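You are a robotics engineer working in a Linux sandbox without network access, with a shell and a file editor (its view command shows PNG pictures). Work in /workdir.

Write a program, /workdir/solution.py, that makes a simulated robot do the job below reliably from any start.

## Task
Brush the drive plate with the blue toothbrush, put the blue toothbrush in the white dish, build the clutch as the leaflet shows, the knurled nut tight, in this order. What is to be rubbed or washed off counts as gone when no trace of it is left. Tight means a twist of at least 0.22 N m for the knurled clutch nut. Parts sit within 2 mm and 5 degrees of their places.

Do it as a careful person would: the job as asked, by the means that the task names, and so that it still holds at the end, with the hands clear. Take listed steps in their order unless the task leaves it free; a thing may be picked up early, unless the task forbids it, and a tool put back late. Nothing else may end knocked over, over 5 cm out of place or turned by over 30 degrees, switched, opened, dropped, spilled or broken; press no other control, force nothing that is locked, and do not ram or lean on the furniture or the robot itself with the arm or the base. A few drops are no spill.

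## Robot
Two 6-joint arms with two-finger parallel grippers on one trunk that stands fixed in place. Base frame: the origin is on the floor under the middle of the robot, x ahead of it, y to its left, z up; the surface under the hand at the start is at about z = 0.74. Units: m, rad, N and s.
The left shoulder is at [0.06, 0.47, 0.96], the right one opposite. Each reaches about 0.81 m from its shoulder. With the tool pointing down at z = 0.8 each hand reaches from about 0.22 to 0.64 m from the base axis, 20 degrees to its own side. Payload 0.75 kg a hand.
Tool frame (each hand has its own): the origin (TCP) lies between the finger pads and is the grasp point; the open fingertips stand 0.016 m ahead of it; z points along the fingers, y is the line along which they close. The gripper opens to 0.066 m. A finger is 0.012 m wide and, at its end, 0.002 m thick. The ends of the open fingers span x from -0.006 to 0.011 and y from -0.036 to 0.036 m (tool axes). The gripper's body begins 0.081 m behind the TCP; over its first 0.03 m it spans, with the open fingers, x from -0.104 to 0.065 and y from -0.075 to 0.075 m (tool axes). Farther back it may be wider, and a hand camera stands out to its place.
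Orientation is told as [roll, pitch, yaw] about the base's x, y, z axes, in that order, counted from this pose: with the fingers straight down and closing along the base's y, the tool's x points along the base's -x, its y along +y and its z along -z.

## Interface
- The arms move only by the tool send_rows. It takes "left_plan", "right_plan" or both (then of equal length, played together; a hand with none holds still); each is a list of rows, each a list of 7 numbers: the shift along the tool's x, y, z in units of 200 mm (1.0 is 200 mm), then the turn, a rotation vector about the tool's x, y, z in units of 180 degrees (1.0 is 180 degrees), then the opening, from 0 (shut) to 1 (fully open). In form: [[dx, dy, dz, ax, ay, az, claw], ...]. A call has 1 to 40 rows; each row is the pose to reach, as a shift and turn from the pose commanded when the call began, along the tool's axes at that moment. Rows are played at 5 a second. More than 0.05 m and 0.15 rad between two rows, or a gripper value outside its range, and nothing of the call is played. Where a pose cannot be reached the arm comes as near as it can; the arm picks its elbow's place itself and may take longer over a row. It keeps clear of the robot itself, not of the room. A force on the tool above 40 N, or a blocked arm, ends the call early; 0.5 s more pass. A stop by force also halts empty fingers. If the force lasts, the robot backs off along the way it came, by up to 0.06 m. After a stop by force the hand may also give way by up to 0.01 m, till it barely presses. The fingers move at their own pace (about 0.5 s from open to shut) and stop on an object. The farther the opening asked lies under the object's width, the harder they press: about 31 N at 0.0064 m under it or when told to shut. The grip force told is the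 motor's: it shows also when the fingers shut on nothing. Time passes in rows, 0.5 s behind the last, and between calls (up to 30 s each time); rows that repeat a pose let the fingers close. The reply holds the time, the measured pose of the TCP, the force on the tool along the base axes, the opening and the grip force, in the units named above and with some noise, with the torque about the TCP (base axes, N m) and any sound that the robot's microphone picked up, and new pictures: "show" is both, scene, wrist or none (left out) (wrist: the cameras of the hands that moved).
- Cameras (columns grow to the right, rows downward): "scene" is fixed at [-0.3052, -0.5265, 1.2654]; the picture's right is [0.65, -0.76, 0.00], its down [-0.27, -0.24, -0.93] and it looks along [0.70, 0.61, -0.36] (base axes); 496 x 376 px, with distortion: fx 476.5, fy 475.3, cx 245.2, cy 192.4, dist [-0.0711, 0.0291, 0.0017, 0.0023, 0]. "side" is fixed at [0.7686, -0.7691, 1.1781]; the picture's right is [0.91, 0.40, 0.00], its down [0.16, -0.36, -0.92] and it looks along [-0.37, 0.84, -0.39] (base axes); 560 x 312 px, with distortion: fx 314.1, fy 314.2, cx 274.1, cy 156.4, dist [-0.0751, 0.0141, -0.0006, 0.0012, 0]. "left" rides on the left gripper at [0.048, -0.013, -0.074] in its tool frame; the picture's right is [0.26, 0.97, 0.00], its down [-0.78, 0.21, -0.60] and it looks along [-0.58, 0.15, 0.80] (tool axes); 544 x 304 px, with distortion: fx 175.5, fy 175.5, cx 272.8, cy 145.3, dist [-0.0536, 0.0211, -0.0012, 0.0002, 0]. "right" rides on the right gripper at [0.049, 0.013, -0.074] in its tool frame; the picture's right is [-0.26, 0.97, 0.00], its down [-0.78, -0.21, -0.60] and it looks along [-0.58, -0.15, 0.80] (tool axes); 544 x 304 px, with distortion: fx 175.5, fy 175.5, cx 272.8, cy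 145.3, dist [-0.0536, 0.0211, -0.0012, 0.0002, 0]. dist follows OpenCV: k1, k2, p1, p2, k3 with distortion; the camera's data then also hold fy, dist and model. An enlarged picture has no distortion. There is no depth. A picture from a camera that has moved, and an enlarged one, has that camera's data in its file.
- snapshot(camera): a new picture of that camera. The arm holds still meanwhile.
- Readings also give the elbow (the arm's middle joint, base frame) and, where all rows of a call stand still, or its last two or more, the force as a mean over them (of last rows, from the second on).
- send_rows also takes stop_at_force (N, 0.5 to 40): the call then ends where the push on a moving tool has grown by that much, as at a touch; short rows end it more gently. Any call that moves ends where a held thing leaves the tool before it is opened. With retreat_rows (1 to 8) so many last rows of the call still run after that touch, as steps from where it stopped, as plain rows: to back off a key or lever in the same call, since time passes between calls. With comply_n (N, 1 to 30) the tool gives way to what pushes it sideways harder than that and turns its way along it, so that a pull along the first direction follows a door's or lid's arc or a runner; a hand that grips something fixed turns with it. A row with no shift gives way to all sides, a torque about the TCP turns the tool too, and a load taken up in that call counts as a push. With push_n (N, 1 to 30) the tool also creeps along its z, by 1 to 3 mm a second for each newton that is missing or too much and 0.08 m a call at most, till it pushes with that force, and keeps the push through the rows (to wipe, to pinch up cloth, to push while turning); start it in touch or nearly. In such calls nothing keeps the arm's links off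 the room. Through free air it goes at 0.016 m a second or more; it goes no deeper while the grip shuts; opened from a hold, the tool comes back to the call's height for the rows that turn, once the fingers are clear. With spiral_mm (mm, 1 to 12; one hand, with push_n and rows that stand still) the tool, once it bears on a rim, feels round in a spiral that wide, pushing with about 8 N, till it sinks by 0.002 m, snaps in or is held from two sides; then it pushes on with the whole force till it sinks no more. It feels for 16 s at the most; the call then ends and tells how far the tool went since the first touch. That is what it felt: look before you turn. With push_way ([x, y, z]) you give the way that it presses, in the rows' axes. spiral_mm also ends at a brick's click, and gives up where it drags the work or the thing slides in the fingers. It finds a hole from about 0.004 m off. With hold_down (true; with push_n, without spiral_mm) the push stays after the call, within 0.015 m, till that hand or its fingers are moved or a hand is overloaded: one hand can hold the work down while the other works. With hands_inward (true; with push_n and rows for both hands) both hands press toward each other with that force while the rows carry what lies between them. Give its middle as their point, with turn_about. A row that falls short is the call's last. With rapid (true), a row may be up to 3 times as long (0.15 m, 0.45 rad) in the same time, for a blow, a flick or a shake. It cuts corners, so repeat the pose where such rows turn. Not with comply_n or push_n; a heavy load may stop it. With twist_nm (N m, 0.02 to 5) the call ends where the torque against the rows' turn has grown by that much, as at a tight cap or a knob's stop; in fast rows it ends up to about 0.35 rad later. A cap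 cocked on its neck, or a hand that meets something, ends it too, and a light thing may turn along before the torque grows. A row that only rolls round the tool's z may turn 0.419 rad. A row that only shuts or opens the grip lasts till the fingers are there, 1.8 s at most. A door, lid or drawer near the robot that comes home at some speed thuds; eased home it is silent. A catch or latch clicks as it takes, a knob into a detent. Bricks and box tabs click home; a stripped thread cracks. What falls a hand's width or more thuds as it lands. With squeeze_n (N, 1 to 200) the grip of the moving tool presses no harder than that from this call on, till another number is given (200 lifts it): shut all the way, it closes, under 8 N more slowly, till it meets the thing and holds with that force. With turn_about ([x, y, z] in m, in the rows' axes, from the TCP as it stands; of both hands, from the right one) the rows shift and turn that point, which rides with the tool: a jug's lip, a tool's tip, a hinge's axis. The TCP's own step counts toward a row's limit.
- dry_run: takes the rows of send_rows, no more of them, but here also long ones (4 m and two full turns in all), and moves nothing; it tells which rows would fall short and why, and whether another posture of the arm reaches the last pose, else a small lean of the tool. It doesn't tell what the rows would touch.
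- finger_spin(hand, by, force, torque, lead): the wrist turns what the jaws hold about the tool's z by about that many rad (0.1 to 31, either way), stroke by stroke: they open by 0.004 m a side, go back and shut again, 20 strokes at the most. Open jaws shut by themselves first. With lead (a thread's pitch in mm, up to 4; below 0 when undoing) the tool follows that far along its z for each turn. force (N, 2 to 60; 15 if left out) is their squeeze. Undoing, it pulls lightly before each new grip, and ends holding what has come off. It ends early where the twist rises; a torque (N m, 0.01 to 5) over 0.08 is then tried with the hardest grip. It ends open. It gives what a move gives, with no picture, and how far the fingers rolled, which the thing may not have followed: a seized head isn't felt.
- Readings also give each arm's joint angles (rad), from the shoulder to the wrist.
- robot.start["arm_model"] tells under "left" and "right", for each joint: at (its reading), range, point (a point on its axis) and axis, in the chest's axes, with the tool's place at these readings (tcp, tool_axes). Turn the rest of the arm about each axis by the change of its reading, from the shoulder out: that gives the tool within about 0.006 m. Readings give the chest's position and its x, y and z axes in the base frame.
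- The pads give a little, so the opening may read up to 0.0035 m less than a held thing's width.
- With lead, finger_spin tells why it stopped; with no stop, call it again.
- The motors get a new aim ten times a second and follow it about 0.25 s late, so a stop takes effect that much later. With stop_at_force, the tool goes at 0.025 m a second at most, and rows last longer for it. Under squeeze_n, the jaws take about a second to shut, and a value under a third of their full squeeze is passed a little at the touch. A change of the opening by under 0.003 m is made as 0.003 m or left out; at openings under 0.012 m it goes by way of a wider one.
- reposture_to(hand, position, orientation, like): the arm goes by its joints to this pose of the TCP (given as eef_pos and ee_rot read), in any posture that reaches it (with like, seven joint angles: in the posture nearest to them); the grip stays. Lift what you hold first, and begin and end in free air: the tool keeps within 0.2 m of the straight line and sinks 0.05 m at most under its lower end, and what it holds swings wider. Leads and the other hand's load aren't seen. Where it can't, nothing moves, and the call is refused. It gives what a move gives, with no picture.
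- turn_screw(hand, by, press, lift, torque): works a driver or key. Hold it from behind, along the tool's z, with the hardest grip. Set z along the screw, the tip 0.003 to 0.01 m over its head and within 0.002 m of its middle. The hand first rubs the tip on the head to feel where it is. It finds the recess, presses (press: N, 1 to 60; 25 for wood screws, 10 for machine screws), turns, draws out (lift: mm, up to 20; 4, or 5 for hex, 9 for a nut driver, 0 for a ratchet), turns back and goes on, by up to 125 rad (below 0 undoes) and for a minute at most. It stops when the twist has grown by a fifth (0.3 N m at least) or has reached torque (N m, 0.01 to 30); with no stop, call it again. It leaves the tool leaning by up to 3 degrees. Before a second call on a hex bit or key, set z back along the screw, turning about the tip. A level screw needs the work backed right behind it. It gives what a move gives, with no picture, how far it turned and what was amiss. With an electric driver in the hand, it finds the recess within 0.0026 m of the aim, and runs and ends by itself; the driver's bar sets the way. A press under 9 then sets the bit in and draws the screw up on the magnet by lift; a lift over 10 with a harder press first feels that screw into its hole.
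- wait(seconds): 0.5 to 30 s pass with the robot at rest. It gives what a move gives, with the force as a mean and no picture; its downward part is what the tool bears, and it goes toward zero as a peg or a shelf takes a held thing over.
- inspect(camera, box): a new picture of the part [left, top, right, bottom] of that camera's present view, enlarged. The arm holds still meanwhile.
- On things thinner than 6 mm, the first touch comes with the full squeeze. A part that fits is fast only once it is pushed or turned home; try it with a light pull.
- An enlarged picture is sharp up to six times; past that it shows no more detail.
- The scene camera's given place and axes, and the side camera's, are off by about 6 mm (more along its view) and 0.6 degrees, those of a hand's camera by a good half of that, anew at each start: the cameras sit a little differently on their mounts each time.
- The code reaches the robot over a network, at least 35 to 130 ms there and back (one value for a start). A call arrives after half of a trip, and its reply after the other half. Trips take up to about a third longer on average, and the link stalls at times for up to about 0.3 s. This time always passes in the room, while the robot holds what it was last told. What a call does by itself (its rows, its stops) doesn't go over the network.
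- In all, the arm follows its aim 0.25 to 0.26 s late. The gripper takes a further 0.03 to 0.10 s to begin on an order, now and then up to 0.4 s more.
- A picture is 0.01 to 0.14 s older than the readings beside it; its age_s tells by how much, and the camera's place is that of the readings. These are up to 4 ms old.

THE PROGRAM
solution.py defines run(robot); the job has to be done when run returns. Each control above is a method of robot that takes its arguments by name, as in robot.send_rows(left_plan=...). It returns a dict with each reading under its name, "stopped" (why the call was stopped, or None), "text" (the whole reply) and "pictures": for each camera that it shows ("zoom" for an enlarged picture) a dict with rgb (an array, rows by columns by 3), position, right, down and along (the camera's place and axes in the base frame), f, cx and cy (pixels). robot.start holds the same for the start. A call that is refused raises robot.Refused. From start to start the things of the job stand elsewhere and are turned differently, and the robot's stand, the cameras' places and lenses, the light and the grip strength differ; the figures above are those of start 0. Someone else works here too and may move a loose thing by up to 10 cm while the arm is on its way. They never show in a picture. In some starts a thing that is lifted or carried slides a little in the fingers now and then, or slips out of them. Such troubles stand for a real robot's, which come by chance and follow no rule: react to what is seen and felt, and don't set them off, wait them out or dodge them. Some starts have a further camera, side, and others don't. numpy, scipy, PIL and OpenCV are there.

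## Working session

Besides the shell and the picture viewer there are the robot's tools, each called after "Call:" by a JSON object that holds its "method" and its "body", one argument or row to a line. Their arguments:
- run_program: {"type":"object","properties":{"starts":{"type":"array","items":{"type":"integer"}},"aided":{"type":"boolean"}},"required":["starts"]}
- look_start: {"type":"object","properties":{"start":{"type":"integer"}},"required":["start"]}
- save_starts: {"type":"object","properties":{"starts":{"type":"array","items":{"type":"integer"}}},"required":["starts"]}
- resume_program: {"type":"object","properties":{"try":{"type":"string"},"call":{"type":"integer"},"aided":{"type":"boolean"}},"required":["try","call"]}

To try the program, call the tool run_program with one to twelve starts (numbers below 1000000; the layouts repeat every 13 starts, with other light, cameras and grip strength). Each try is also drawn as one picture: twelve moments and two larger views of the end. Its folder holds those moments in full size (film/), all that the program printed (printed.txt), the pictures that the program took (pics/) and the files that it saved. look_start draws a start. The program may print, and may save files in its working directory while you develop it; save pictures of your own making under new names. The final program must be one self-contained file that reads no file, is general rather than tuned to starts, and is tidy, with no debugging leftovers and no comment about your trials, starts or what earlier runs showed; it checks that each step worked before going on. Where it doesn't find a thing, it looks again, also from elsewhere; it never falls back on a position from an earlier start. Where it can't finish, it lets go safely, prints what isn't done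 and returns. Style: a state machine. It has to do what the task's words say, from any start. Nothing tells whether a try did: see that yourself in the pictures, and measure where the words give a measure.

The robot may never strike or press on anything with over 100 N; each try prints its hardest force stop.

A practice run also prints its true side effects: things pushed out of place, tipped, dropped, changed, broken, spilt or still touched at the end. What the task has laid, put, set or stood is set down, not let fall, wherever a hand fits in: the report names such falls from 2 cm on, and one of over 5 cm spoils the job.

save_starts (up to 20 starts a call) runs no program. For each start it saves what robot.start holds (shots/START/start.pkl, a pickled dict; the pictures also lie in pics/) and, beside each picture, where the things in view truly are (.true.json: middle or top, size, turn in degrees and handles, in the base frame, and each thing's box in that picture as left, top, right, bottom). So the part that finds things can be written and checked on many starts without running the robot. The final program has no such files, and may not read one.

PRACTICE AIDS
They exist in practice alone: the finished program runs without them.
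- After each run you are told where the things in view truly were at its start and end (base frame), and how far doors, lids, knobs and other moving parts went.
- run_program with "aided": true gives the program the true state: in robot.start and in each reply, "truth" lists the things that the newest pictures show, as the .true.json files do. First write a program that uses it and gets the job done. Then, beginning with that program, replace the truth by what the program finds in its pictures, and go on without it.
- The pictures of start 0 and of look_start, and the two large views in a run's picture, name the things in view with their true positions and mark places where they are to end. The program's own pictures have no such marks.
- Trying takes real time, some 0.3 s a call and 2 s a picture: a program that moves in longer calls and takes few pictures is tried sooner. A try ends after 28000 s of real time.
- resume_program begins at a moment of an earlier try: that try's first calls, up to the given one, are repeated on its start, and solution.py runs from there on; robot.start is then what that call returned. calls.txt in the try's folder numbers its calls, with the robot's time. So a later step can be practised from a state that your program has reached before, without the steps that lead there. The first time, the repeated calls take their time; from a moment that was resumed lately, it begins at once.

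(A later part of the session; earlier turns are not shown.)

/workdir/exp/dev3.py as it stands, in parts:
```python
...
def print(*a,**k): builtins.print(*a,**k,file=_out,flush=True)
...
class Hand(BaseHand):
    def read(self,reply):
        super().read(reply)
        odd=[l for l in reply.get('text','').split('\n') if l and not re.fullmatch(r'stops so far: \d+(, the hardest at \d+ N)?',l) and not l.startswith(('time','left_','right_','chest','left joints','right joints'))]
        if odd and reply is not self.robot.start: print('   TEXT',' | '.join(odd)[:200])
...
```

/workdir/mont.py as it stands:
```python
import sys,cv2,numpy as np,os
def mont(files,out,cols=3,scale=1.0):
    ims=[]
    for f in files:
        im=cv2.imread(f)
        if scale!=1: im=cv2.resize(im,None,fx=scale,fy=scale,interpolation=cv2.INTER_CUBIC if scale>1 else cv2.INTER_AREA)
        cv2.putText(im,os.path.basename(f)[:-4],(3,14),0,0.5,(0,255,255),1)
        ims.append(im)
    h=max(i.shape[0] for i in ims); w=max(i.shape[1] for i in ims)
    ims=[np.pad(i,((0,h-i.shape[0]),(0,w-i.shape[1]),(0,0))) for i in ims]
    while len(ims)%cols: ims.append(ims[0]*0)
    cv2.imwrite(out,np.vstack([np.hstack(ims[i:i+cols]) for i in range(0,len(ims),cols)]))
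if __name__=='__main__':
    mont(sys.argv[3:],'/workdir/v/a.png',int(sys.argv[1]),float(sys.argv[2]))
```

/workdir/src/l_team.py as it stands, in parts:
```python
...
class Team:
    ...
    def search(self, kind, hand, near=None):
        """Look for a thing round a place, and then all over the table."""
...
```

```bash
cd /workdir && grep -A32 -m1 'DROP fri' runs/042_start98/out.txt | cut -c1-150; grep -A70 -m1 'DROP spring' runs/042_start93/out.txt | cut -c1-150 | grep -v -E 'take \[|peck|settle'
```

```text
  DROP spring stroke [438. 146.  62.] w10.1
Trouble: the spring slipped out of the hand.
== recover t=544 cpu 42 
== take_part t=548 cpu 42 spring
  74 sight spring 0.90 56 [-1.  -1.2 -3.8 -4.2  2.   0. ]  T(439,147,66) d[-2  0 -1] y144/-105 t0
  cost 0.1  grip left t 5 h  40 s0.520 w10 
  75 sight spring 0.84 52 [-0.4 -0.2  1.6  2.1 -0.5  0. ]  T(439,147,66) d[-2  1  0] y144/-105 t0
  closed [0.7 0.1 0.3] [ 2.7 -2.6  8.5] w10.3
  76 hold spring 0.90 42 [-0.2  0.8 -0.9  2.  -0.2 -0.1] w10.3 wide 0.90 T(438,149,98) d[-1  0  0] y143/-105 t2
== fit_part t=569 cpu 42 spring
  place t 2 h  -4 s0.510
  77 hold spring 0.77 36 [-0.1  0.4  0.   0.  -0.4  0. ] w10.3 wide 0.77 T(441,148,87) d[-1 -1 -1] y99/-150 t0
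  78 hold spring 0.76 35 [-0.1  0.5 -0.1  0.3  0.2 -0.1] w10.3 wide 0.74 T(440,147,73) d[-1 -1  0] y98/-150 t1
  79 sight drive plate 0.54 109 [-0.5 -0.2 -0.2 -0.1  0.1 -1. ]  T(470,170,69) d[-2  0  0] y-89/-89 t0
== check_seat t=592 cpu 43 
  80 sight drive plate 0.55 121 [-0.1  0.1  0.1 -0.   0.  -0. ]  T(470,170,69) d[-2  0  0] y-89/-89 t0
  81 sight spring 0.90 57 [ 0.1 -0.9  0.6 -1.  -0.7  0. ]  T(439,149,66) d[-2 -1  1] y98/-150 t0
== take_part t=592 cpu 43 spring
  82 sight spring 0.97 79 [ 0.6 -0.3 -0.3  0.  -0.  -0. ]  T(434,360,11) d[-3 -1  0] y1/0 t0
  cost 0.1  grip left t 0 h   2 s0.390 w10 
  83 sight spring 0.86 72 [0.  0.1 0.2 0.  0.  0. ]  T(434,360,11) d[-3 -1  0] y1/0 t0
  closed [ 0.8 -0.   0.2] [-2.7  1.2  4.8] w10.3
  84 hold spring 0.86 42 [ 0.2  0.2 -0.9 -0.2  0.1 -0.2] w10.3 wide 0.88 T(433,360,47) d[-3 -1 -1] y1/0 t0
== fit_part t=616 cpu 43 spring
  place t 0 h  -5 s0.535
  85 hold spring 0.90 43 [ 0.3 -0.2  0.   0.  -0.1 -0.1] w10.3 wide 0.88 T(471,135,86) d[-1 -1  0] y-29/-30 t1
  86 hold spring 0.81 40 [ 0.5 -0.2  0.2  0.   0.1 -0.1] w10.3 wide 0.79 T(469,132,74) d[-1 -1 -1] y-29/-30 t0
  87 sight drive plate 0.49 95 [ 0.2 -0.1  0.3 -0.1  0.1 -0.1]  T(470,170,69) d[-2  0  0] y-89/-89 t0
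== check_seat t=643 cpu 44 
  88 sight drive plate 0.49 113 [ 0.4 -0.2  0.  -0.1  0.1 -0.2]  T(470,170,69) d[-2  0  0] y-89/-89 t0
  89 sight spring 0.90 58 [-0.4 -0.3  0.7  0.3  1.5 -0. ]  T(468,132,66) d[-2  0  1] y-29/-30 t0
== take_part t=643 cpu 44 spring
  90 sight spring 0.95 76 [-0.   0.  -0.5  0.   0.  -0. ]  T(380,307,11) d[-2  0  0] y-161/0 t0
  cost 0.2  grip left t 0 h  -3 s0.360 w10 
  91 sight spring 0.90 74 [0.2 0.  0.1 0.  0.  0. ]  T(380,307,11) d[-2  0  0] y-161/0 t0
  closed [ 0.4  1.  -0.4] [ 1.1 -1.6  0.7] w10.3
  92 hold spring 0.87 41 [ 0.1  0.   0.1 -0.3 -0.4  0.1] w10.3 wide 0.90 T(380,309,48) d[-2 -1 -1] y-164/0 t0
== fit_part t=663 cpu 45 spring
  place t 0 h   2 s0.512
  93 hold spring 0.79 37 [ 0.3 -0.2 -0.3 -0.4 -0.7 -0. ] w10.3 wide 0.77 T(491,206,84) d[-2  0  1] y-165/0 t1
  DROP spring stroke [487. 204.  64.] w10.3
Trouble: the spring slipped out of the hand.
== recover t=680 cpu 45 
== take_part t=683 cpu 45 spring
  94 sight spring 0.88 54 [ 0.4 -0.2 -5.   0.7  1.6  0. ]  T(489,204,66) d[-2 -1 -2] y-164/0 t0
  cost 0.1  grip left t 2 h  47 s0.516 w10 
  95 sight spring 0.98 63 [-1.4  0.2  3.4 -1.3 -0.9 -0.1]  T(489,204,66) d[-3  0  1] y-164/0 t0
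  closed [ 0.1 -0.4 -0.4] [ 0.8 -1.3  6.4] w10.3
  96 hold spring 0.79 38 [ 0.8  0.2 -0.9 -0.5 -1.1 -0.1] w10.3 wide 0.79 T(489,204,100) d[-3  0  0] y-164/0 t0
== fit_part t=698 cpu 45 spring
  place t 1 h   2 s0.513
  97 hold spring 0.77 37 [ 0.9  0.6 -0.7  0.3 -0.5  0.1] w10.3 wide 0.76 T(491,203,88) d[-2 -1 -1] y151/-45 t1
  98 hold spring 0.78 38 [ 0.3  0.1 -0.2 -0.1  0.6  0. ] w10.3 wide 0.76 T(489,203,73) d[-1 -1  0] y151/-45 t1
  99 sight drive plate 0.64 104 [-0.2 -0.1  0.  -0.   0.   0.3]  T(470,171,69) d[-2 -1  0] y-89/-89 t0
  DROP spring stroke [487. 205.  61.] w0.0
Trouble: the spring slipped out of the hand.
== recover t=715 cpu 46 
== take_part t=719 cpu 46 spring
  100 sight spring 0.82 31 [ 2.4  6.3  0.5  0.6  8.  -0. ]  T(479,208,64) d[ 2  0 -5] y61/-112 t89
  cost inf== shift t=721 cpu 46 
  shiftplan left spring c inf False cpu 0
  shiftplan right spring c inf False cpu 0
```

```bash
cd /workdir && python3 - <<'EOF'
import re,glob,numpy as np
for d in sorted(glob.glob('runs/02[4-9]_*')+glob.glob('runs/03[124-6]_*')+glob.glob('runs/04*_*')):
    try: L=open(d+'/out.txt').read().split('\n')
    except: continue
    o=[];first=False;n=0
    for k,l in enumerate(L):
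        if 'closed' in l: first=True
        m=re.search(r'hold (\D+?) ([\d.]+) (\d+) \[(.*?)\]',l)
        if m:
            v=np.array(m[4].split(),float); n+=1
            if float(m[2])>.6 and (abs(v[2])>(2.6 if first else 1.7) or np.hypot(v[3],v[4])>3.5 or np.hypot(v[0],v[1])>(3.5 if first else 2.6)): o.append('%s%s(%s)'%(m[1][:6],'*'*first,' '.join('%.0f'%x for x in v)))
            first=False
        if 'slipped' in l and 'DROP' not in L[k-1]: o.append('OUT '+l[13:19])
    print(d[5:],n,' '.join(o)[:300])
EOF
```

```text
024_start104 0 OUT fricti
024_start105 0 
024_start109 0 
024_start111 0 OUT steel  OUT steel  OUT steel  OUT steel 
025_start14 36 toothb(-1 -0 2 -0 1 -0) toothb(-0 -0 -3 0 -2 -0) OUT  1 16  OUT  0 200 OUT  1 9 t OUT  0 9 t OUT  1 200 steel *(4 6 0 -0 0 -19) OUT  1 200
025_start16 10 toothb(-0 1 -2 -0 -2 -0)
025_start18 25 toothb(-1 -1 2 -0 2 0) toothb(-0 -1 2 -0 1 -0) OUT  1 200 OUT  0 9 t OUT  1 16  OUT  1 200 OUT  0 200 OUT  1 16  OUT  0 16  OUT  0 16  OUT  0 9 t OUT  1 9 t
025_start22 27 OUT  1 200 OUT  0 9 t OUT  1 16  OUT  1 16  OUT  1 9 t
026_start24 51 OUT toothb toothb(0 -1 4 -0 2 0) toothb(-0 -1 2 -0 2 0) toothb(-0 -0 3 -0 2 -0) toothb(-0 -1 2 -0 2 0) toothb(-0 -1 3 -0 2 0) toothb(0 -0 2 -0 2 0) toothb(0 -2 -2 -0 -1 -0) steel *(2 -1 3 0 -0 0)
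026_start27 22 toothb(1 1 -3 0 -2 -0) steel *(1 1 3 0 -1 -0) OUT steel 
026_start29 26 
026_start33 54 spring*(2 -1 3 -0 0 -0)
031_start40 70 toothb(-1 1 2 -0 1 -0) toothb(-0 -0 2 -0 2 -0) spring*(0 0 3 -1 -0 -0) spring*(-2 -1 0 2 -3 0)
031_start42 55 toothb(-1 0 2 -0 2 0) toothb(-1 0 2 -0 2 0) toothb(-0 0 2 -0 2 -0)
031_start43 18 toothb(2 1 -7 0 -5 -0) OUT fricti OUT steel 
031_start45 49 toothb(-2 -0 2 -0 2 0) toothb(-3 -0 0 -0 1 -0) toothb(-1 -0 2 -0 2 -0)
032_start53 45 toothb(0 -0 -2 0 -2 -0) toothb(-1 -0 -4 0 -4 -0) OUT fricti spring*(5 2 3 -2 4 -3)
032_start57 52 toothb(0 0 4 -0 2 0) toothb(0 -0 3 -0 2 0) toothb(0 0 4 -0 2 -0) toothb(-0 0 4 -0 2 -0) toothb(0 -0 3 -0 2 -0) toothb(-0 -0 3 -0 2 0) toothb(-1 0 4 -0 2 -0)
032_start61 53 toothb(0 0 2 -0 1 -0) toothb(1 0 2 -0 1 0) toothb(-0 0 2 -0 1 0) toothb(0 0 2 -0 2 0) toothb(-0 0 3 -0 2 0) toothb(-1 -0 2 -0 2 0)
032_start64 20 toothb(0 -1 2 -0 2 0) toothb(0 -1 2 -0 2 0) toothb(0 -1 2 -0 1 -0) toothb(-2 -0 -3 -0 -1 -0) OUT fricti
034_start66 55 toothb*(-4 0 4 -0 4 0) toothb(-0 -1 2 -0 2 0) toothb(-0 -0 2 0 2 -0) toothb(-1 0 2 -0 2 -0) toothb(-0 -1 2 -0 2 0) toothb(-0 -1 3 -0 2 0) toothb(-1 -1 3 -0 2 0) toothb(-1 -0 3 -0 3 0)
034_start67 51 
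034_start73 28 toothb(0 -1 2 -0 2 0) toothb(-1 -1 2 -0 1 0) toothb(-0 -1 2 -0 1 0) toothb(-0 -1 2 -0 2 0) toothb(-0 -1 2 -0 1 0) toothb(-1 -1 2 -0 2 -0) toothb(-0 -1 2 -0 2 0) toothb(-1 -2 2 -0 2 0)
034_start77 53 toothb(2 1 -9 0 -7 0) toothb(-0 1 2 -0 1 0) toothb(-1 0 2 -0 2 -0) fricti(0 0 -1 -1 -3 0) OUT fricti
035_start65 9 
035_start72 13 
035_start75 9 
035_start76 11 
036_start78 50 toothb(-2 1 3 -0 2 -0) OUT spring
036_start85 51 
036_start88 49 toothb(-2 0 -2 0 -1 -0) toothb(-3 -0 -1 0 -1 -0)
036_start89 0 
040_start81 55 toothb(-1 -0 2 -0 1 -0)
040_start82 49 
040_start84 49 
040_start89 51 toothb(-3 -0 2 -0 2 -0) spring*(2 -3 0 0 -0 -0)
041_start79 55 
041_start83 52 toothb(-1 -1 5 0 1 0) toothb(-0 0 2 0 1 -0) toothb(-2 -0 3 0 1 -0)
041_start86 51 
041_start87 56 toothb(-1 -1 2 0 2 0)
042_start101 19 
042_start91 30 
042_start93 27 fricti(1 0 -2 1 -5 0)
042_start98 1 OUT fricti
```

```bash
cd /workdir && grep -B8 -A32 -m1 'slipped' runs/042_start98/out.txt | cut -c1-150; ls runs/042_start98/*.jpg | sed -n '36,60p' | xargs -n1 basename | tr '\n' ' '
```

```text
  cost 0.3  grip left t10 h  23 s0.543 w24 
  35 sight friction disc 0.95 191 [ 0.3  0.3 -0.1  0.   0.3  0.2]  T(583,262,16) d[-3  3  0] y-92/-2 t0
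  take [-0.2  1.4  0.2] [-0.8  0.4  1.4] w35.0
  closed [ 0.5  0.9 -0.1] [-1.8  2.2  1.4] w23.4
  36 hold friction disc 0.99 164 [ 0.6 -0.6 -0.1  0.1 -0.   0.3] w23.4 wide 0.99 T(581,263,47) d[-3  3  0] y-91/-2 t1
== fit_part t=241 cpu 16 friction disc
  place t10 h  -4 s0.536
   TEXT stopped in row 9 (left hand): the held thing left the tool; the commanded pose is now the measured one
Trouble: the friction disc slipped out of the hand.
== recover t=244 cpu 16 
== take_part t=247 cpu 16 friction disc
  37 sight friction disc 0.00 71 [ -7.6 -40.   -8.  -12.8  11.9  26.9]  T(432,142,27) d[ 76 -14  69] y-146/-9 t28
  38 sight friction disc 0.00 54 [ -4.8 -43.  -12.8 -12.8  -5.9  -4.5]  T(432,142,27) d[ 77 -18  64] y-146/-39 t28
  39 sight friction disc 0.00 89 [-18.8 -32.8  -5.7   1.4  16.5  -0.6]  T(432,142,27) d[71 -2 71] y-146/-35 t28
== search t=276 cpu 42 
  45 sight friction disc 0.19 44 [ 11.6 -12.7   7.6   0.3  -0.6  12.3]  T(432,142,27) d[  9  -6 -18] y-146/12 t28
  46 sight friction disc 0.19 45 [  4.7 -15.9   8.8  -0.5  -0.8 -25.2]  T(432,142,27) d[  5  -6 -16] y-146/-25 t28
  56 sight friction disc 0.17 41 [10.6 -6.2  8.5 -0.2 -1.  -3.5]  T(432,142,27) d[  9  -4 -17] y-146/-3 t28
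Trouble: no friction disc is to be found.
== recover t=438 cpu 66 
== take_part t=438 cpu 66 friction disc
  63 sight friction disc 0.00 72 [ -6.8 -40.9 -14.2 -12.8   7.8  -0.3]  T(432,142,27) d[ 77 -15  63] y-146/-36 t28
  64 sight friction disc 0.00 38 [ -9.5 -46.2   1.7  -7.5   2.5   3. ]  T(432,142,27) d[ 71 -18  78] y-146/-32 t28
  65 sight friction disc 0.00 81 [-18.2 -32.5  -5.5   1.7  17.8   1.1]  T(432,142,27) d[72 -2 71] y-146/-34 t28
== search t=487 cpu 91 
  71 sight friction disc 0.20 47 [  7.8 -13.    8.   -0.2  -0.2 -25.7]  T(432,142,27) d[  5  -6 -17] y-146/-26 t28
  72 sight friction disc 0.20 48 [  4.  -15.7   7.5  -1.   -0.   16.7]  T(432,142,27) d[  4  -6 -18] y-146/17 t28
  82 sight friction disc 0.29 77 [  2.    3.3  -5.1   1.2   0.3 -16.1]  T(432,142,27) d[  2   6 -30] y-146/-16 t28
Trouble: no friction disc is to be found.
== recover t=649 cpu 115 
== take_part t=649 cpu 115 friction disc
  89 sight friction disc 0.00 78 [ -7.3 -40.9 -13.9 -13.6   3.8 -35. ]  T(432,142,27) d[ 76 -15  63] y-146/-70 t28
  90 sight friction disc 0.00 59 [ -5.3 -42.9 -10.1 -15.1  -6.7  -0.6]  T(432,142,27) d[ 76 -17  67] y-146/-35 t28
  91 sight friction disc 0.00 86 [-19.2 -32.1  -4.9   1.4  16.7  -0.5]  T(432,142,27) d[71 -1 72] y-146/-35 t28
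== search t=699 cpu 142 
  97 sight friction disc 0.21 50 [  7.9 -13.4   6.7  -0.1   0.2 -25.7]  T(432,142,27) d[  5  -6 -19] y-146/-26 t28
  98 sight friction disc 0.22 52 [  4.4 -15.9   8.4  -0.4  -0.4  19.5]  T(432,142,27) d[  4  -6 -17] y-146/20 t28
  108 sight friction disc 0.20 47 [  8.1 -12.7  11.4  -0.   -0.6  -3.5]  T(432,142,27) d[  7  -4 -14] y-146/-3 t28
Trouble: no friction disc is to be found.
Traceback (most recent call last):
  File "solution.py", line 2179, in run
d035_sight_frictiondisc.jpg d036_hold_frictiondisc.jpg d037_sight_frictiondisc.jpg d038_sight_frictiondisc.jpg d039_sight_frictiondisc.jpg d040_survey.jpg d041_survey.jpg d042_survey.jpg d043_survey.jpg d044_survey.jpg d045_sight_frictiondisc.jpg d046_sight_frictiondisc.jpg d047_survey.jpg d048_survey.jpg d049_survey.jpg d050_survey.jpg d051_survey.jpg d052_survey.jpg d053_survey.jpg d054_survey.jpg d055_survey.jpg d056_sight_frictiondisc.jpg d057_survey.jpg d058_survey.jpg d059_survey.jpg 
```

```bash
cd /workdir && python3 mont.py 3 1.0 runs/042_start98/d03[789]* runs/042_start98/d04[0-6]*; sed -n 1,142p src/i_b_chart.py; sed -n 62,165p src/i_a_world.py
```

```text
# ----------------------------------------------------------------------------- finding things

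def ramp(value, low, high):
    return np.clip((value - low) / (high - low), 0, 1).astype(np.float32)


class Chart:
    """The table from above, put together from pictures as it looks at one height."""

    CELL = 1.5 * MM
    GRID = np.stack(np.meshgrid(np.arange(0.15, 0.88, CELL), np.arange(-0.55, 0.8, CELL), indexing="ij"), -1)

    def __init__(self, shots, height):
        ground = np.dstack([self.GRID, np.full(self.GRID.shape[:2], TABLE + height)])
        total, weight = np.zeros(ground.shape), np.zeros(ground.shape[:2])
        for hand, view in shots:
            points = move(inv(hand.camera(view)), ground)
            pixels = view.pixels(points)
            seen = view.open_at(pixels) & (points[..., 2] > 0.05)
            colour = np.log(view.sample(pixels, view.rgb).astype(np.float32) + 6)
            if not seen.any():
                continue
            share = seen * (0.3 / np.linalg.norm(points, axis=2)) ** 4
            total = total + (colour - np.median(colour[share > 0.2 * share.max()], 0)) * share[..., None]
            weight = weight + share
        image = (total / (weight[..., None] + 1e-9)).astype(np.float32)
        red, green, blue = np.moveaxis(image, 2, 0)
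        self.white = ramp(image.min(2), 0.25, 0.45)
        self.slate = ramp(blue - red, 0.15, 0.4)
        self.blue = ramp(blue - green, 0.25, 0.5)
        self.green = ramp(green - np.maximum(red, blue), 0.1, 0.35)
        self.orange = ramp(red - blue, 0.35, 0.65)
        slope = (cv2.Sobel(image, cv2.CV_32F, 0, 1) + 1j * cv2.Sobel(image, cv2.CV_32F, 1, 0)) / 8
        whole = cv2.erode((weight > 0).astype(np.uint8), np.ones((3, 3)))
        self.edges = whole * np.sum(slope ** 2, 2) / (np.sum(np.abs(slope) ** 2, 2) + 0.05 ** 2)

    def window(self, reach):
        """The places round a cell, in mm and as complex numbers."""
        ticks = np.arange(-int(reach * MM / self.CELL), int(reach * MM / self.CELL) + 1) * self.CELL / MM
        return ticks[:, None] + 1j * ticks

    @staticmethod
    def mean(layer, weights):
        return cv2.filter2D(layer.astype(np.float32), -1, weights.astype(np.float32), borderType=cv2.BORDER_CONSTANT)

    def rim(self, radius, width=1.5):
        """How much of a circle of this radius (mm) round each cell is an edge."""
        at = self.window(radius + 3 * width)
        band = np.exp(-0.5 * ((np.abs(at) - radius) / width) ** 2)
        band = band / band.sum() * np.exp(2j * np.angle(at))
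        return (self.mean(self.edges.real, band.real) + self.mean(self.edges.imag, band.imag)).clip(0)

    def ring(self, layer, inner, outer):
        radius = np.abs(self.window(outer))
        inside = (radius >= inner) & (radius <= outer)
        return self.mean(layer, inside / inside.sum())

    def box(self, layer, half, border, yaw):
        """By how much more a box shows of a colour than its border does."""
        at = self.window(np.hypot(*half) + 2 * border) * np.exp(-1j * yaw)
        beyond = np.maximum(np.abs(at.real) - half[0], np.abs(at.imag) - half[1])
        inside, round_it = beyond < 0, (beyond > 3) & (beyond < 3 + border)
        return self.mean(layer, inside / inside.sum() - round_it / round_it.sum())

    def foot(self, yaw):
        """How well the lower edge of the white leaflet runs through each cell."""
        at = self.window(240) * np.exp(-1j * yaw)
        strip = (np.abs(at.real) < 12) & (np.abs(at.imag) < 210)
        return self.mean(self.white, 2 * strip * np.sign(at.real) / strip.sum())

    def likeness(self, kind, yaw):
        """How much each cell looks like the middle of such a thing, from 0 to 1."""
        if kind is JIG:
            return 1.5 * self.ring(self.slate, 50, 80) - 2 * self.ring(np.maximum(self.slate, self.white), 110, 130)
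        if kind is PLATE:
            return np.maximum(self.rim(56.85) - self.rim(48), 1.5 * self.rim(40, 9))
        if kind in DISCS:
            lining = self.ring(self.orange, 34, 46)
            return (np.sqrt(self.rim(49.7) * self.rim(30.5)) - self.rim(40)) * (
                lining if kind is FRICTION else 1 - lining)
        if kind is COVER:
            return np.sqrt(self.rim(46.5) * (self.rim(20.6) + self.rim(14.2)) / 2) - self.rim(35)
        if kind is NUT:
            brass = self.ring(self.orange, 9, 15) - self.ring(self.orange, 23, 29)
            return np.sqrt(self.rim(17.5) * self.rim(6.2)) + 0.3 * brass - self.rim(26)
        if kind is SPRING:
            return self.ring(self.green, 0, 7) - 2 * self.ring(self.green, 18, 26)
        if kind is BRUSH:
            return self.box(self.blue, (93, 6), 9, yaw)
        return self.box(self.white, (116, 46), 15, yaw) if kind is DISH else self.foot(yaw)

    def candidates(self, kind):
        """The likely places of such things, as (likeness, place, yaw)."""
        yaws = {BRUSH: np.arange(-90, 90, 4), DISH: np.arange(-90, 90, 6), LEAFLET: np.arange(-24, 25, 2)}
        yaws = np.array(yaws.get(kind, [0])) * DEG
        maps = np.array([self.likeness(kind, yaw) for yaw in yaws])
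        best, found = maps.max(0), []
        while len(found) < 24 and best.max() > 0.1:
            cell = np.unravel_index(np.argmax(best), best.shape)
            found.append((float(best[cell]), self.GRID[cell], yaws[np.argmax(maps[:, cell[0], cell[1]])]))
            best[np.linalg.norm(self.GRID - self.GRID[cell], axis=2) < kind.radius + 8 * MM] = 0
        return found

    def rest_under(self, place):
        """The wooden rest whose crossbar shows in the bore of a disc, if there is one."""
        at = (self.GRID - place) @ [1, 1j] / MM
        wood, at = self.orange[np.abs(at) < 23], at[np.abs(at) < 23]
        yaws = np.arange(0, 180, 2) * DEG
        bars = [np.abs((at * np.exp(-1j * yaw)).real) < 10 for yaw in yaws]
        contrast = [wood[bar].mean() - wood[~bar].mean() for bar in bars]
        return Thing(DISC_REST, flat(*place, TABLE, yaws[np.argmax(contrast)])) if max(contrast) > 0.15 else None

    def things(self, kind, world):
        """The things of a kind that the chart shows and the world does not hold, the likeliest first."""
        found = [(likeness * world.vacancy(kind, place), place, yaw) for likeness, place, yaw in self.candidates(kind)]
        things = []
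        for likeness, place, yaw in sorted(found, key=lambda item: -item[0]):
            if likeness > STOCK[kind][1]:
                rest = self.rest_under(place) if kind in DISCS else None
                level = TABLE + (REST if rest else 0)
                lean = pose(axes=rot([0, 25 * DEG * (kind is LEAFLET), 0]))
                things.append(Thing(kind, flat(*place, level, yaw) @ lean, level))
                things[-1].rest = rest
        return things


# What is to be found, the plainest first: the height of the chart that shows it, and its least likeness.
STOCK = {JIG: (16 * MM, 0.4), LEAFLET: (4 * MM, 0.5), DISH: (16 * MM, 0.55), BRUSH: (16 * MM, 0.3),
         FRICTION: (16 * MM, 0.22), STEEL: (16 * MM, 0.25), COVER: (4 * MM, 0.25), PLATE: (4 * MM, 0.2),
         NUT: (16 * MM, 0.25), SPRING: (16 * MM, 0.3)}


def other_disc(view, kind, T):
    """Whether a disc at this pose in the camera has the colour of the other kind: linings are brown, steel is grey."""
    pixels = view.pixels(move(T, polar(40 * MM, spokes(48), 3 * MM)))
    red, _, blue = view.sample(pixels[None], view.rgb)[0][view.open_at(pixels)].T + 6.0
    brown = np.median(np.log(red / blue)) if len(red) else 0.7
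    return brown < 0.6 if kind is FRICTION else brown > 0.8


class World:
    """The things that are known, and the room that they leave."""

    CARRY = 45 * MM             # nothing travels lower than this over the table

    def __init__(self):
        self.things = []
        self.ground = np.zeros((0, 2))      # points where things were found, so that there is table

    def all(self, kind):
        return [thing for thing in self.things if thing.kind is kind]

    def one(self, kind):
        return self.all(kind)[0]

    def add(self, thing):
        """Enter a thing, and its rest unless that is known already."""
        if thing.rest:
            known = [rest for rest in self.all(thing.rest.kind) if length(rest.middle - thing.rest.middle) < 0.04]
            self.things += [] if known else [thing.rest]
            thing.rest = (known or [thing.rest])[0]
        self.things.append(thing)

    def vacancy(self, kind, place):
        """How believable it is, from 0 to 1, that one more such thing lies at a place."""
        belief = 1.0
        for thing in self.things:
            if thing.kind is LEAFLET:
                belief *= (place - thing.T[:2, 3]) @ unit(thing.T[:2, 0]) < 0
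            elif thing.kind is kind:
                belief *= length(place - thing.middle[:2]) > kind.radius + 8 * MM
            elif thing.kind is not DISC_REST and within(thing.points, place):
                belief = min(belief, 0.5)
        return belief

    def clearance(self, points, ignore=(), enough=20 * MM, floor=True):
        """How far the nearest of the points is from the robot's platform, any thing or, with floor, the table."""
        low, high = points.min(0), points.max(0)
        least = min(enough, low[2] - TABLE) if floor else enough
        if low[0] < PLATFORM[0] + least:
            least = min(least, np.max(points[:, ::2] - PLATFORM, 1).min())
        for thing in self.things:
            kind, place = thing.kind, thing.T[:3, 3]
            if thing not in ignore and length(place - place.clip(low, high)) < kind.reach + least:
                local = (points - place) @ thing.T[:3, :3]
                near = local[np.all(np.abs(local - kind.box[0]) < kind.box[1] + max(least, 0.0), 1)]
                least = min(least, kind.shape.distance(near).min()) if len(near) else least
        return least

    def lift(self, points):
        """How much higher the points have to be to pass over everything."""
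        lift = max(0.0, TABLE + self.CARRY - points[:, 2].min())
        while lift < 0.2 and self.clearance(points + UP * lift) < 20 * MM:
            lift += 8 * MM
        return lift

    def drop(self, thing):
        """Let a thing fall straight down, on whatever is under its rim."""
        thing.T, thing.known = flat(*thing.T[:3, 3], yaw_of(thing.T)), False
        rim = thing.kind.points[np.linalg.norm(thing.kind.points[:, :2], axis=1) > 0.9 * thing.kind.radius]
        rim = np.r_[rim, rim * [0.85, 0.85, 1]]
        while (room := self.clearance(move(thing.T, rim), [thing])) > 2 * MM:
            thing.T = shifted(thing.T, -UP * room)
        if thing.kind in (SPRING, NUT) and thing.T[2, 3] < TABLE + 3 * MM:
            thing.T[2, 3] = thing.level = TABLE

    def crowding(self, T, width, thing):
        """How tight a pose is for the hand that is at a thing; infinite if it does not fit.
        At a disc, the fingertips come right down on what lies below."""
        points = move(T, finger_points(width)) + UP * (4 if thing.kind in DISCS else 0.5) * MM
        fingers = self.clearance(points, [thing], 4 * MM)
        room = self.clearance(move(T, BODY)) if fingers > 0 else 0.0
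        if room < 1 * MM:
            return np.inf
        return 2 * (1 - fingers / (4 * MM)) ** 2 + 2 * (1 - room / (20 * MM)) ** 2 + AWKWARD * (room < 6 * MM)

    def free_spots(self, thing, shoulders, prop=None):
        """Places with room for a thing, the best for arms with these shoulders first.
        With a prop, they are those at which the thing overlaps its rim."""
        taken = np.vstack([other.points[:, :2] for other in self.things if other not in (thing, prop)])
        outline = outline_of(self.ground)
        spots = np.mgrid[0.2:0.8:0.01, -0.6:0.7:0.01].reshape(2, -1).T
        if prop:
            spots = (prop.middle + polar(95 * MM, spokes(48)))[:, :2]
        spots = spots[[cv2.pointPolygonTest(outline, tuple(spot.tolist()), False) > 0 for spot in spots]]
        room = cKDTree(taken).query(spots)[0] - thing.kind.radius
        far = np.max([np.linalg.norm(spots - shoulder[:2], axis=1) for shoulder in shoulders], 0)
        cost = 4 * (1 - room / 0.035).clip(0) ** 2 + ((far - 0.5) / 0.1).clip(0) ** 2
        chosen = []
        for index in np.argsort(cost):
            if room[index] > 4 * MM and all(length(spots[index] - spot[:2]) > 0.025 for spot in chosen):
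                chosen.append(np.r_[spots[index], TABLE])
            if len(chosen) == 6:
                break
        return chosen


def outline_of(points):
    return cv2.convexHull(points[:, :2].astype(np.float32))


def within(points, place):
    """Whether a place lies within the outline of some points, seen from above."""
    return cv2.pointPolygonTest(outline_of(points), tuple(place[:2].tolist()), False) > 0
```

View /workdir/v/a.png

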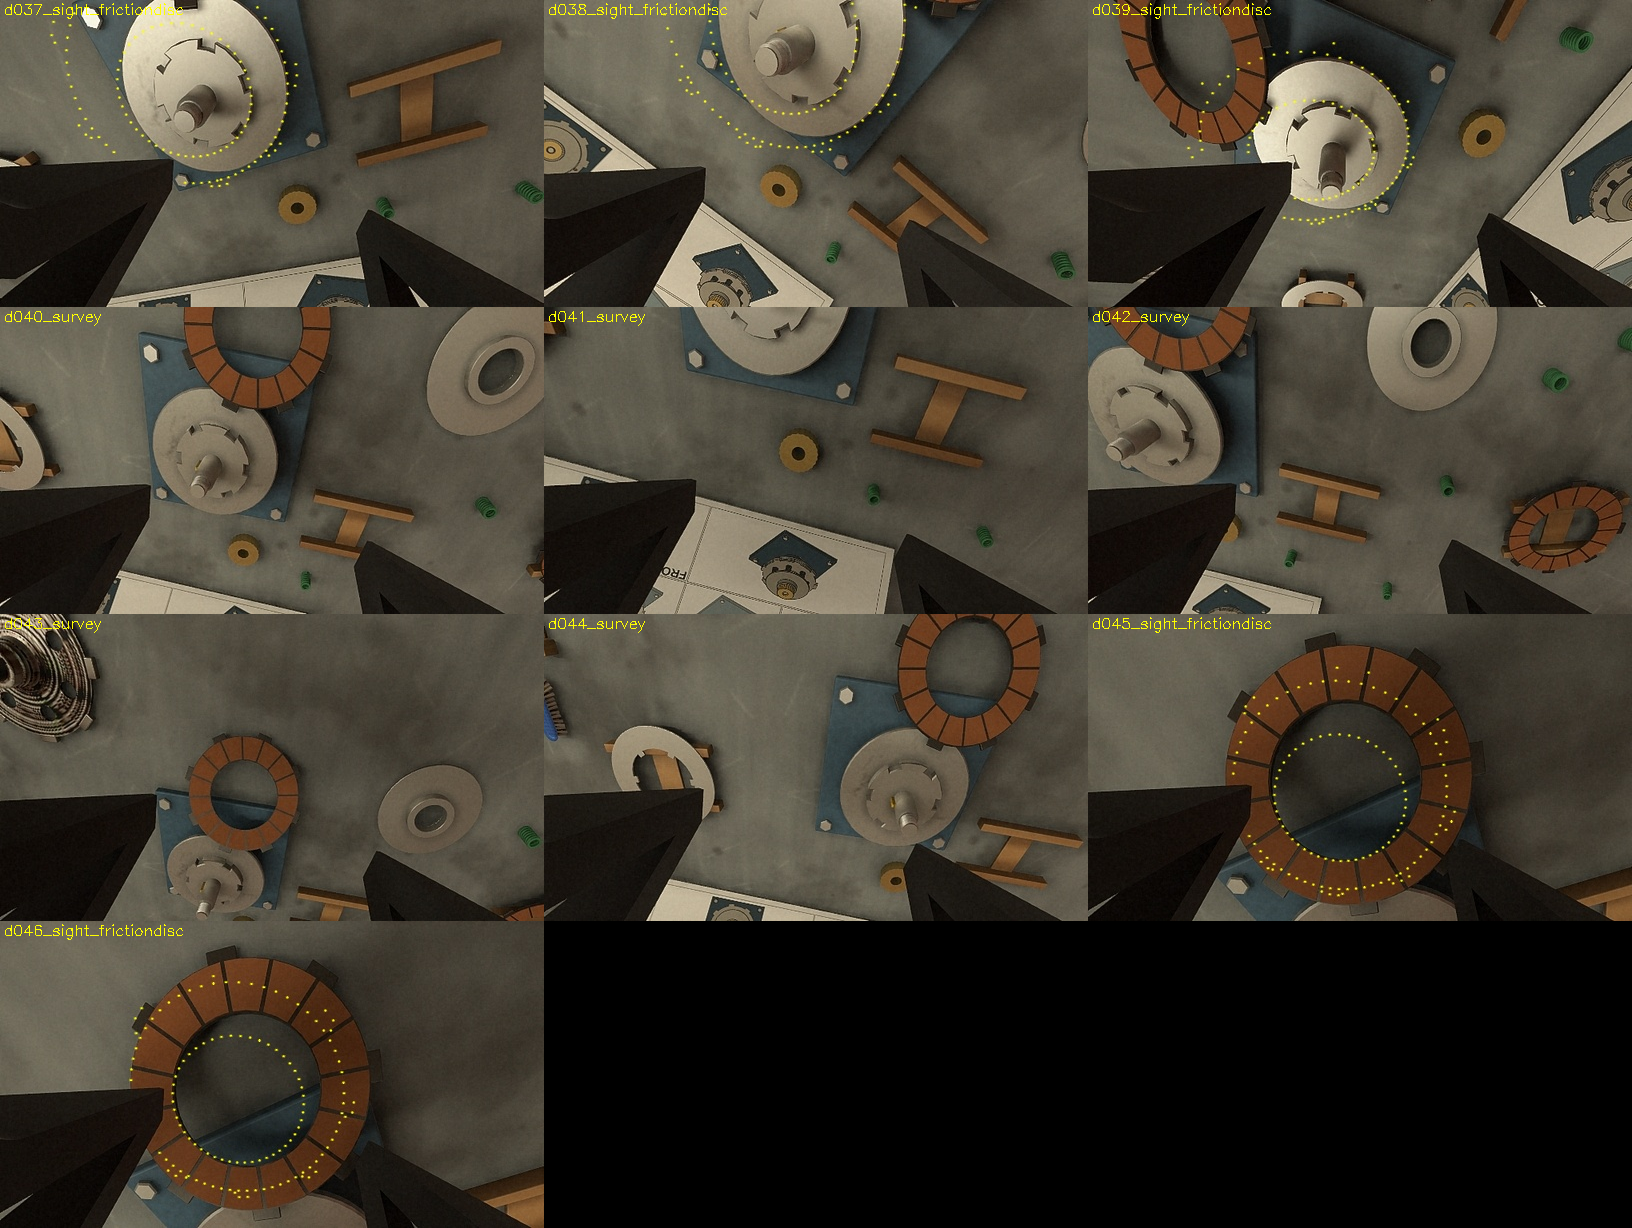

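```bash
cd /workdir && wc -l src/*
```

```text
    94 src/a_geom.py
    50 src/b_kin.py
   117 src/c_shape.py
   204 src/d_parts.py
   183 src/e_view.py
    73 src/f_hand.py
   217 src/g_arm.py
   111 src/h_map.py
   165 src/i_a_world.py
   175 src/i_b_chart.py
   278 src/j_plan.py
   347 src/k_hand.py
   121 src/l_team.py
   531 src/m_job.py
  2666 total
```

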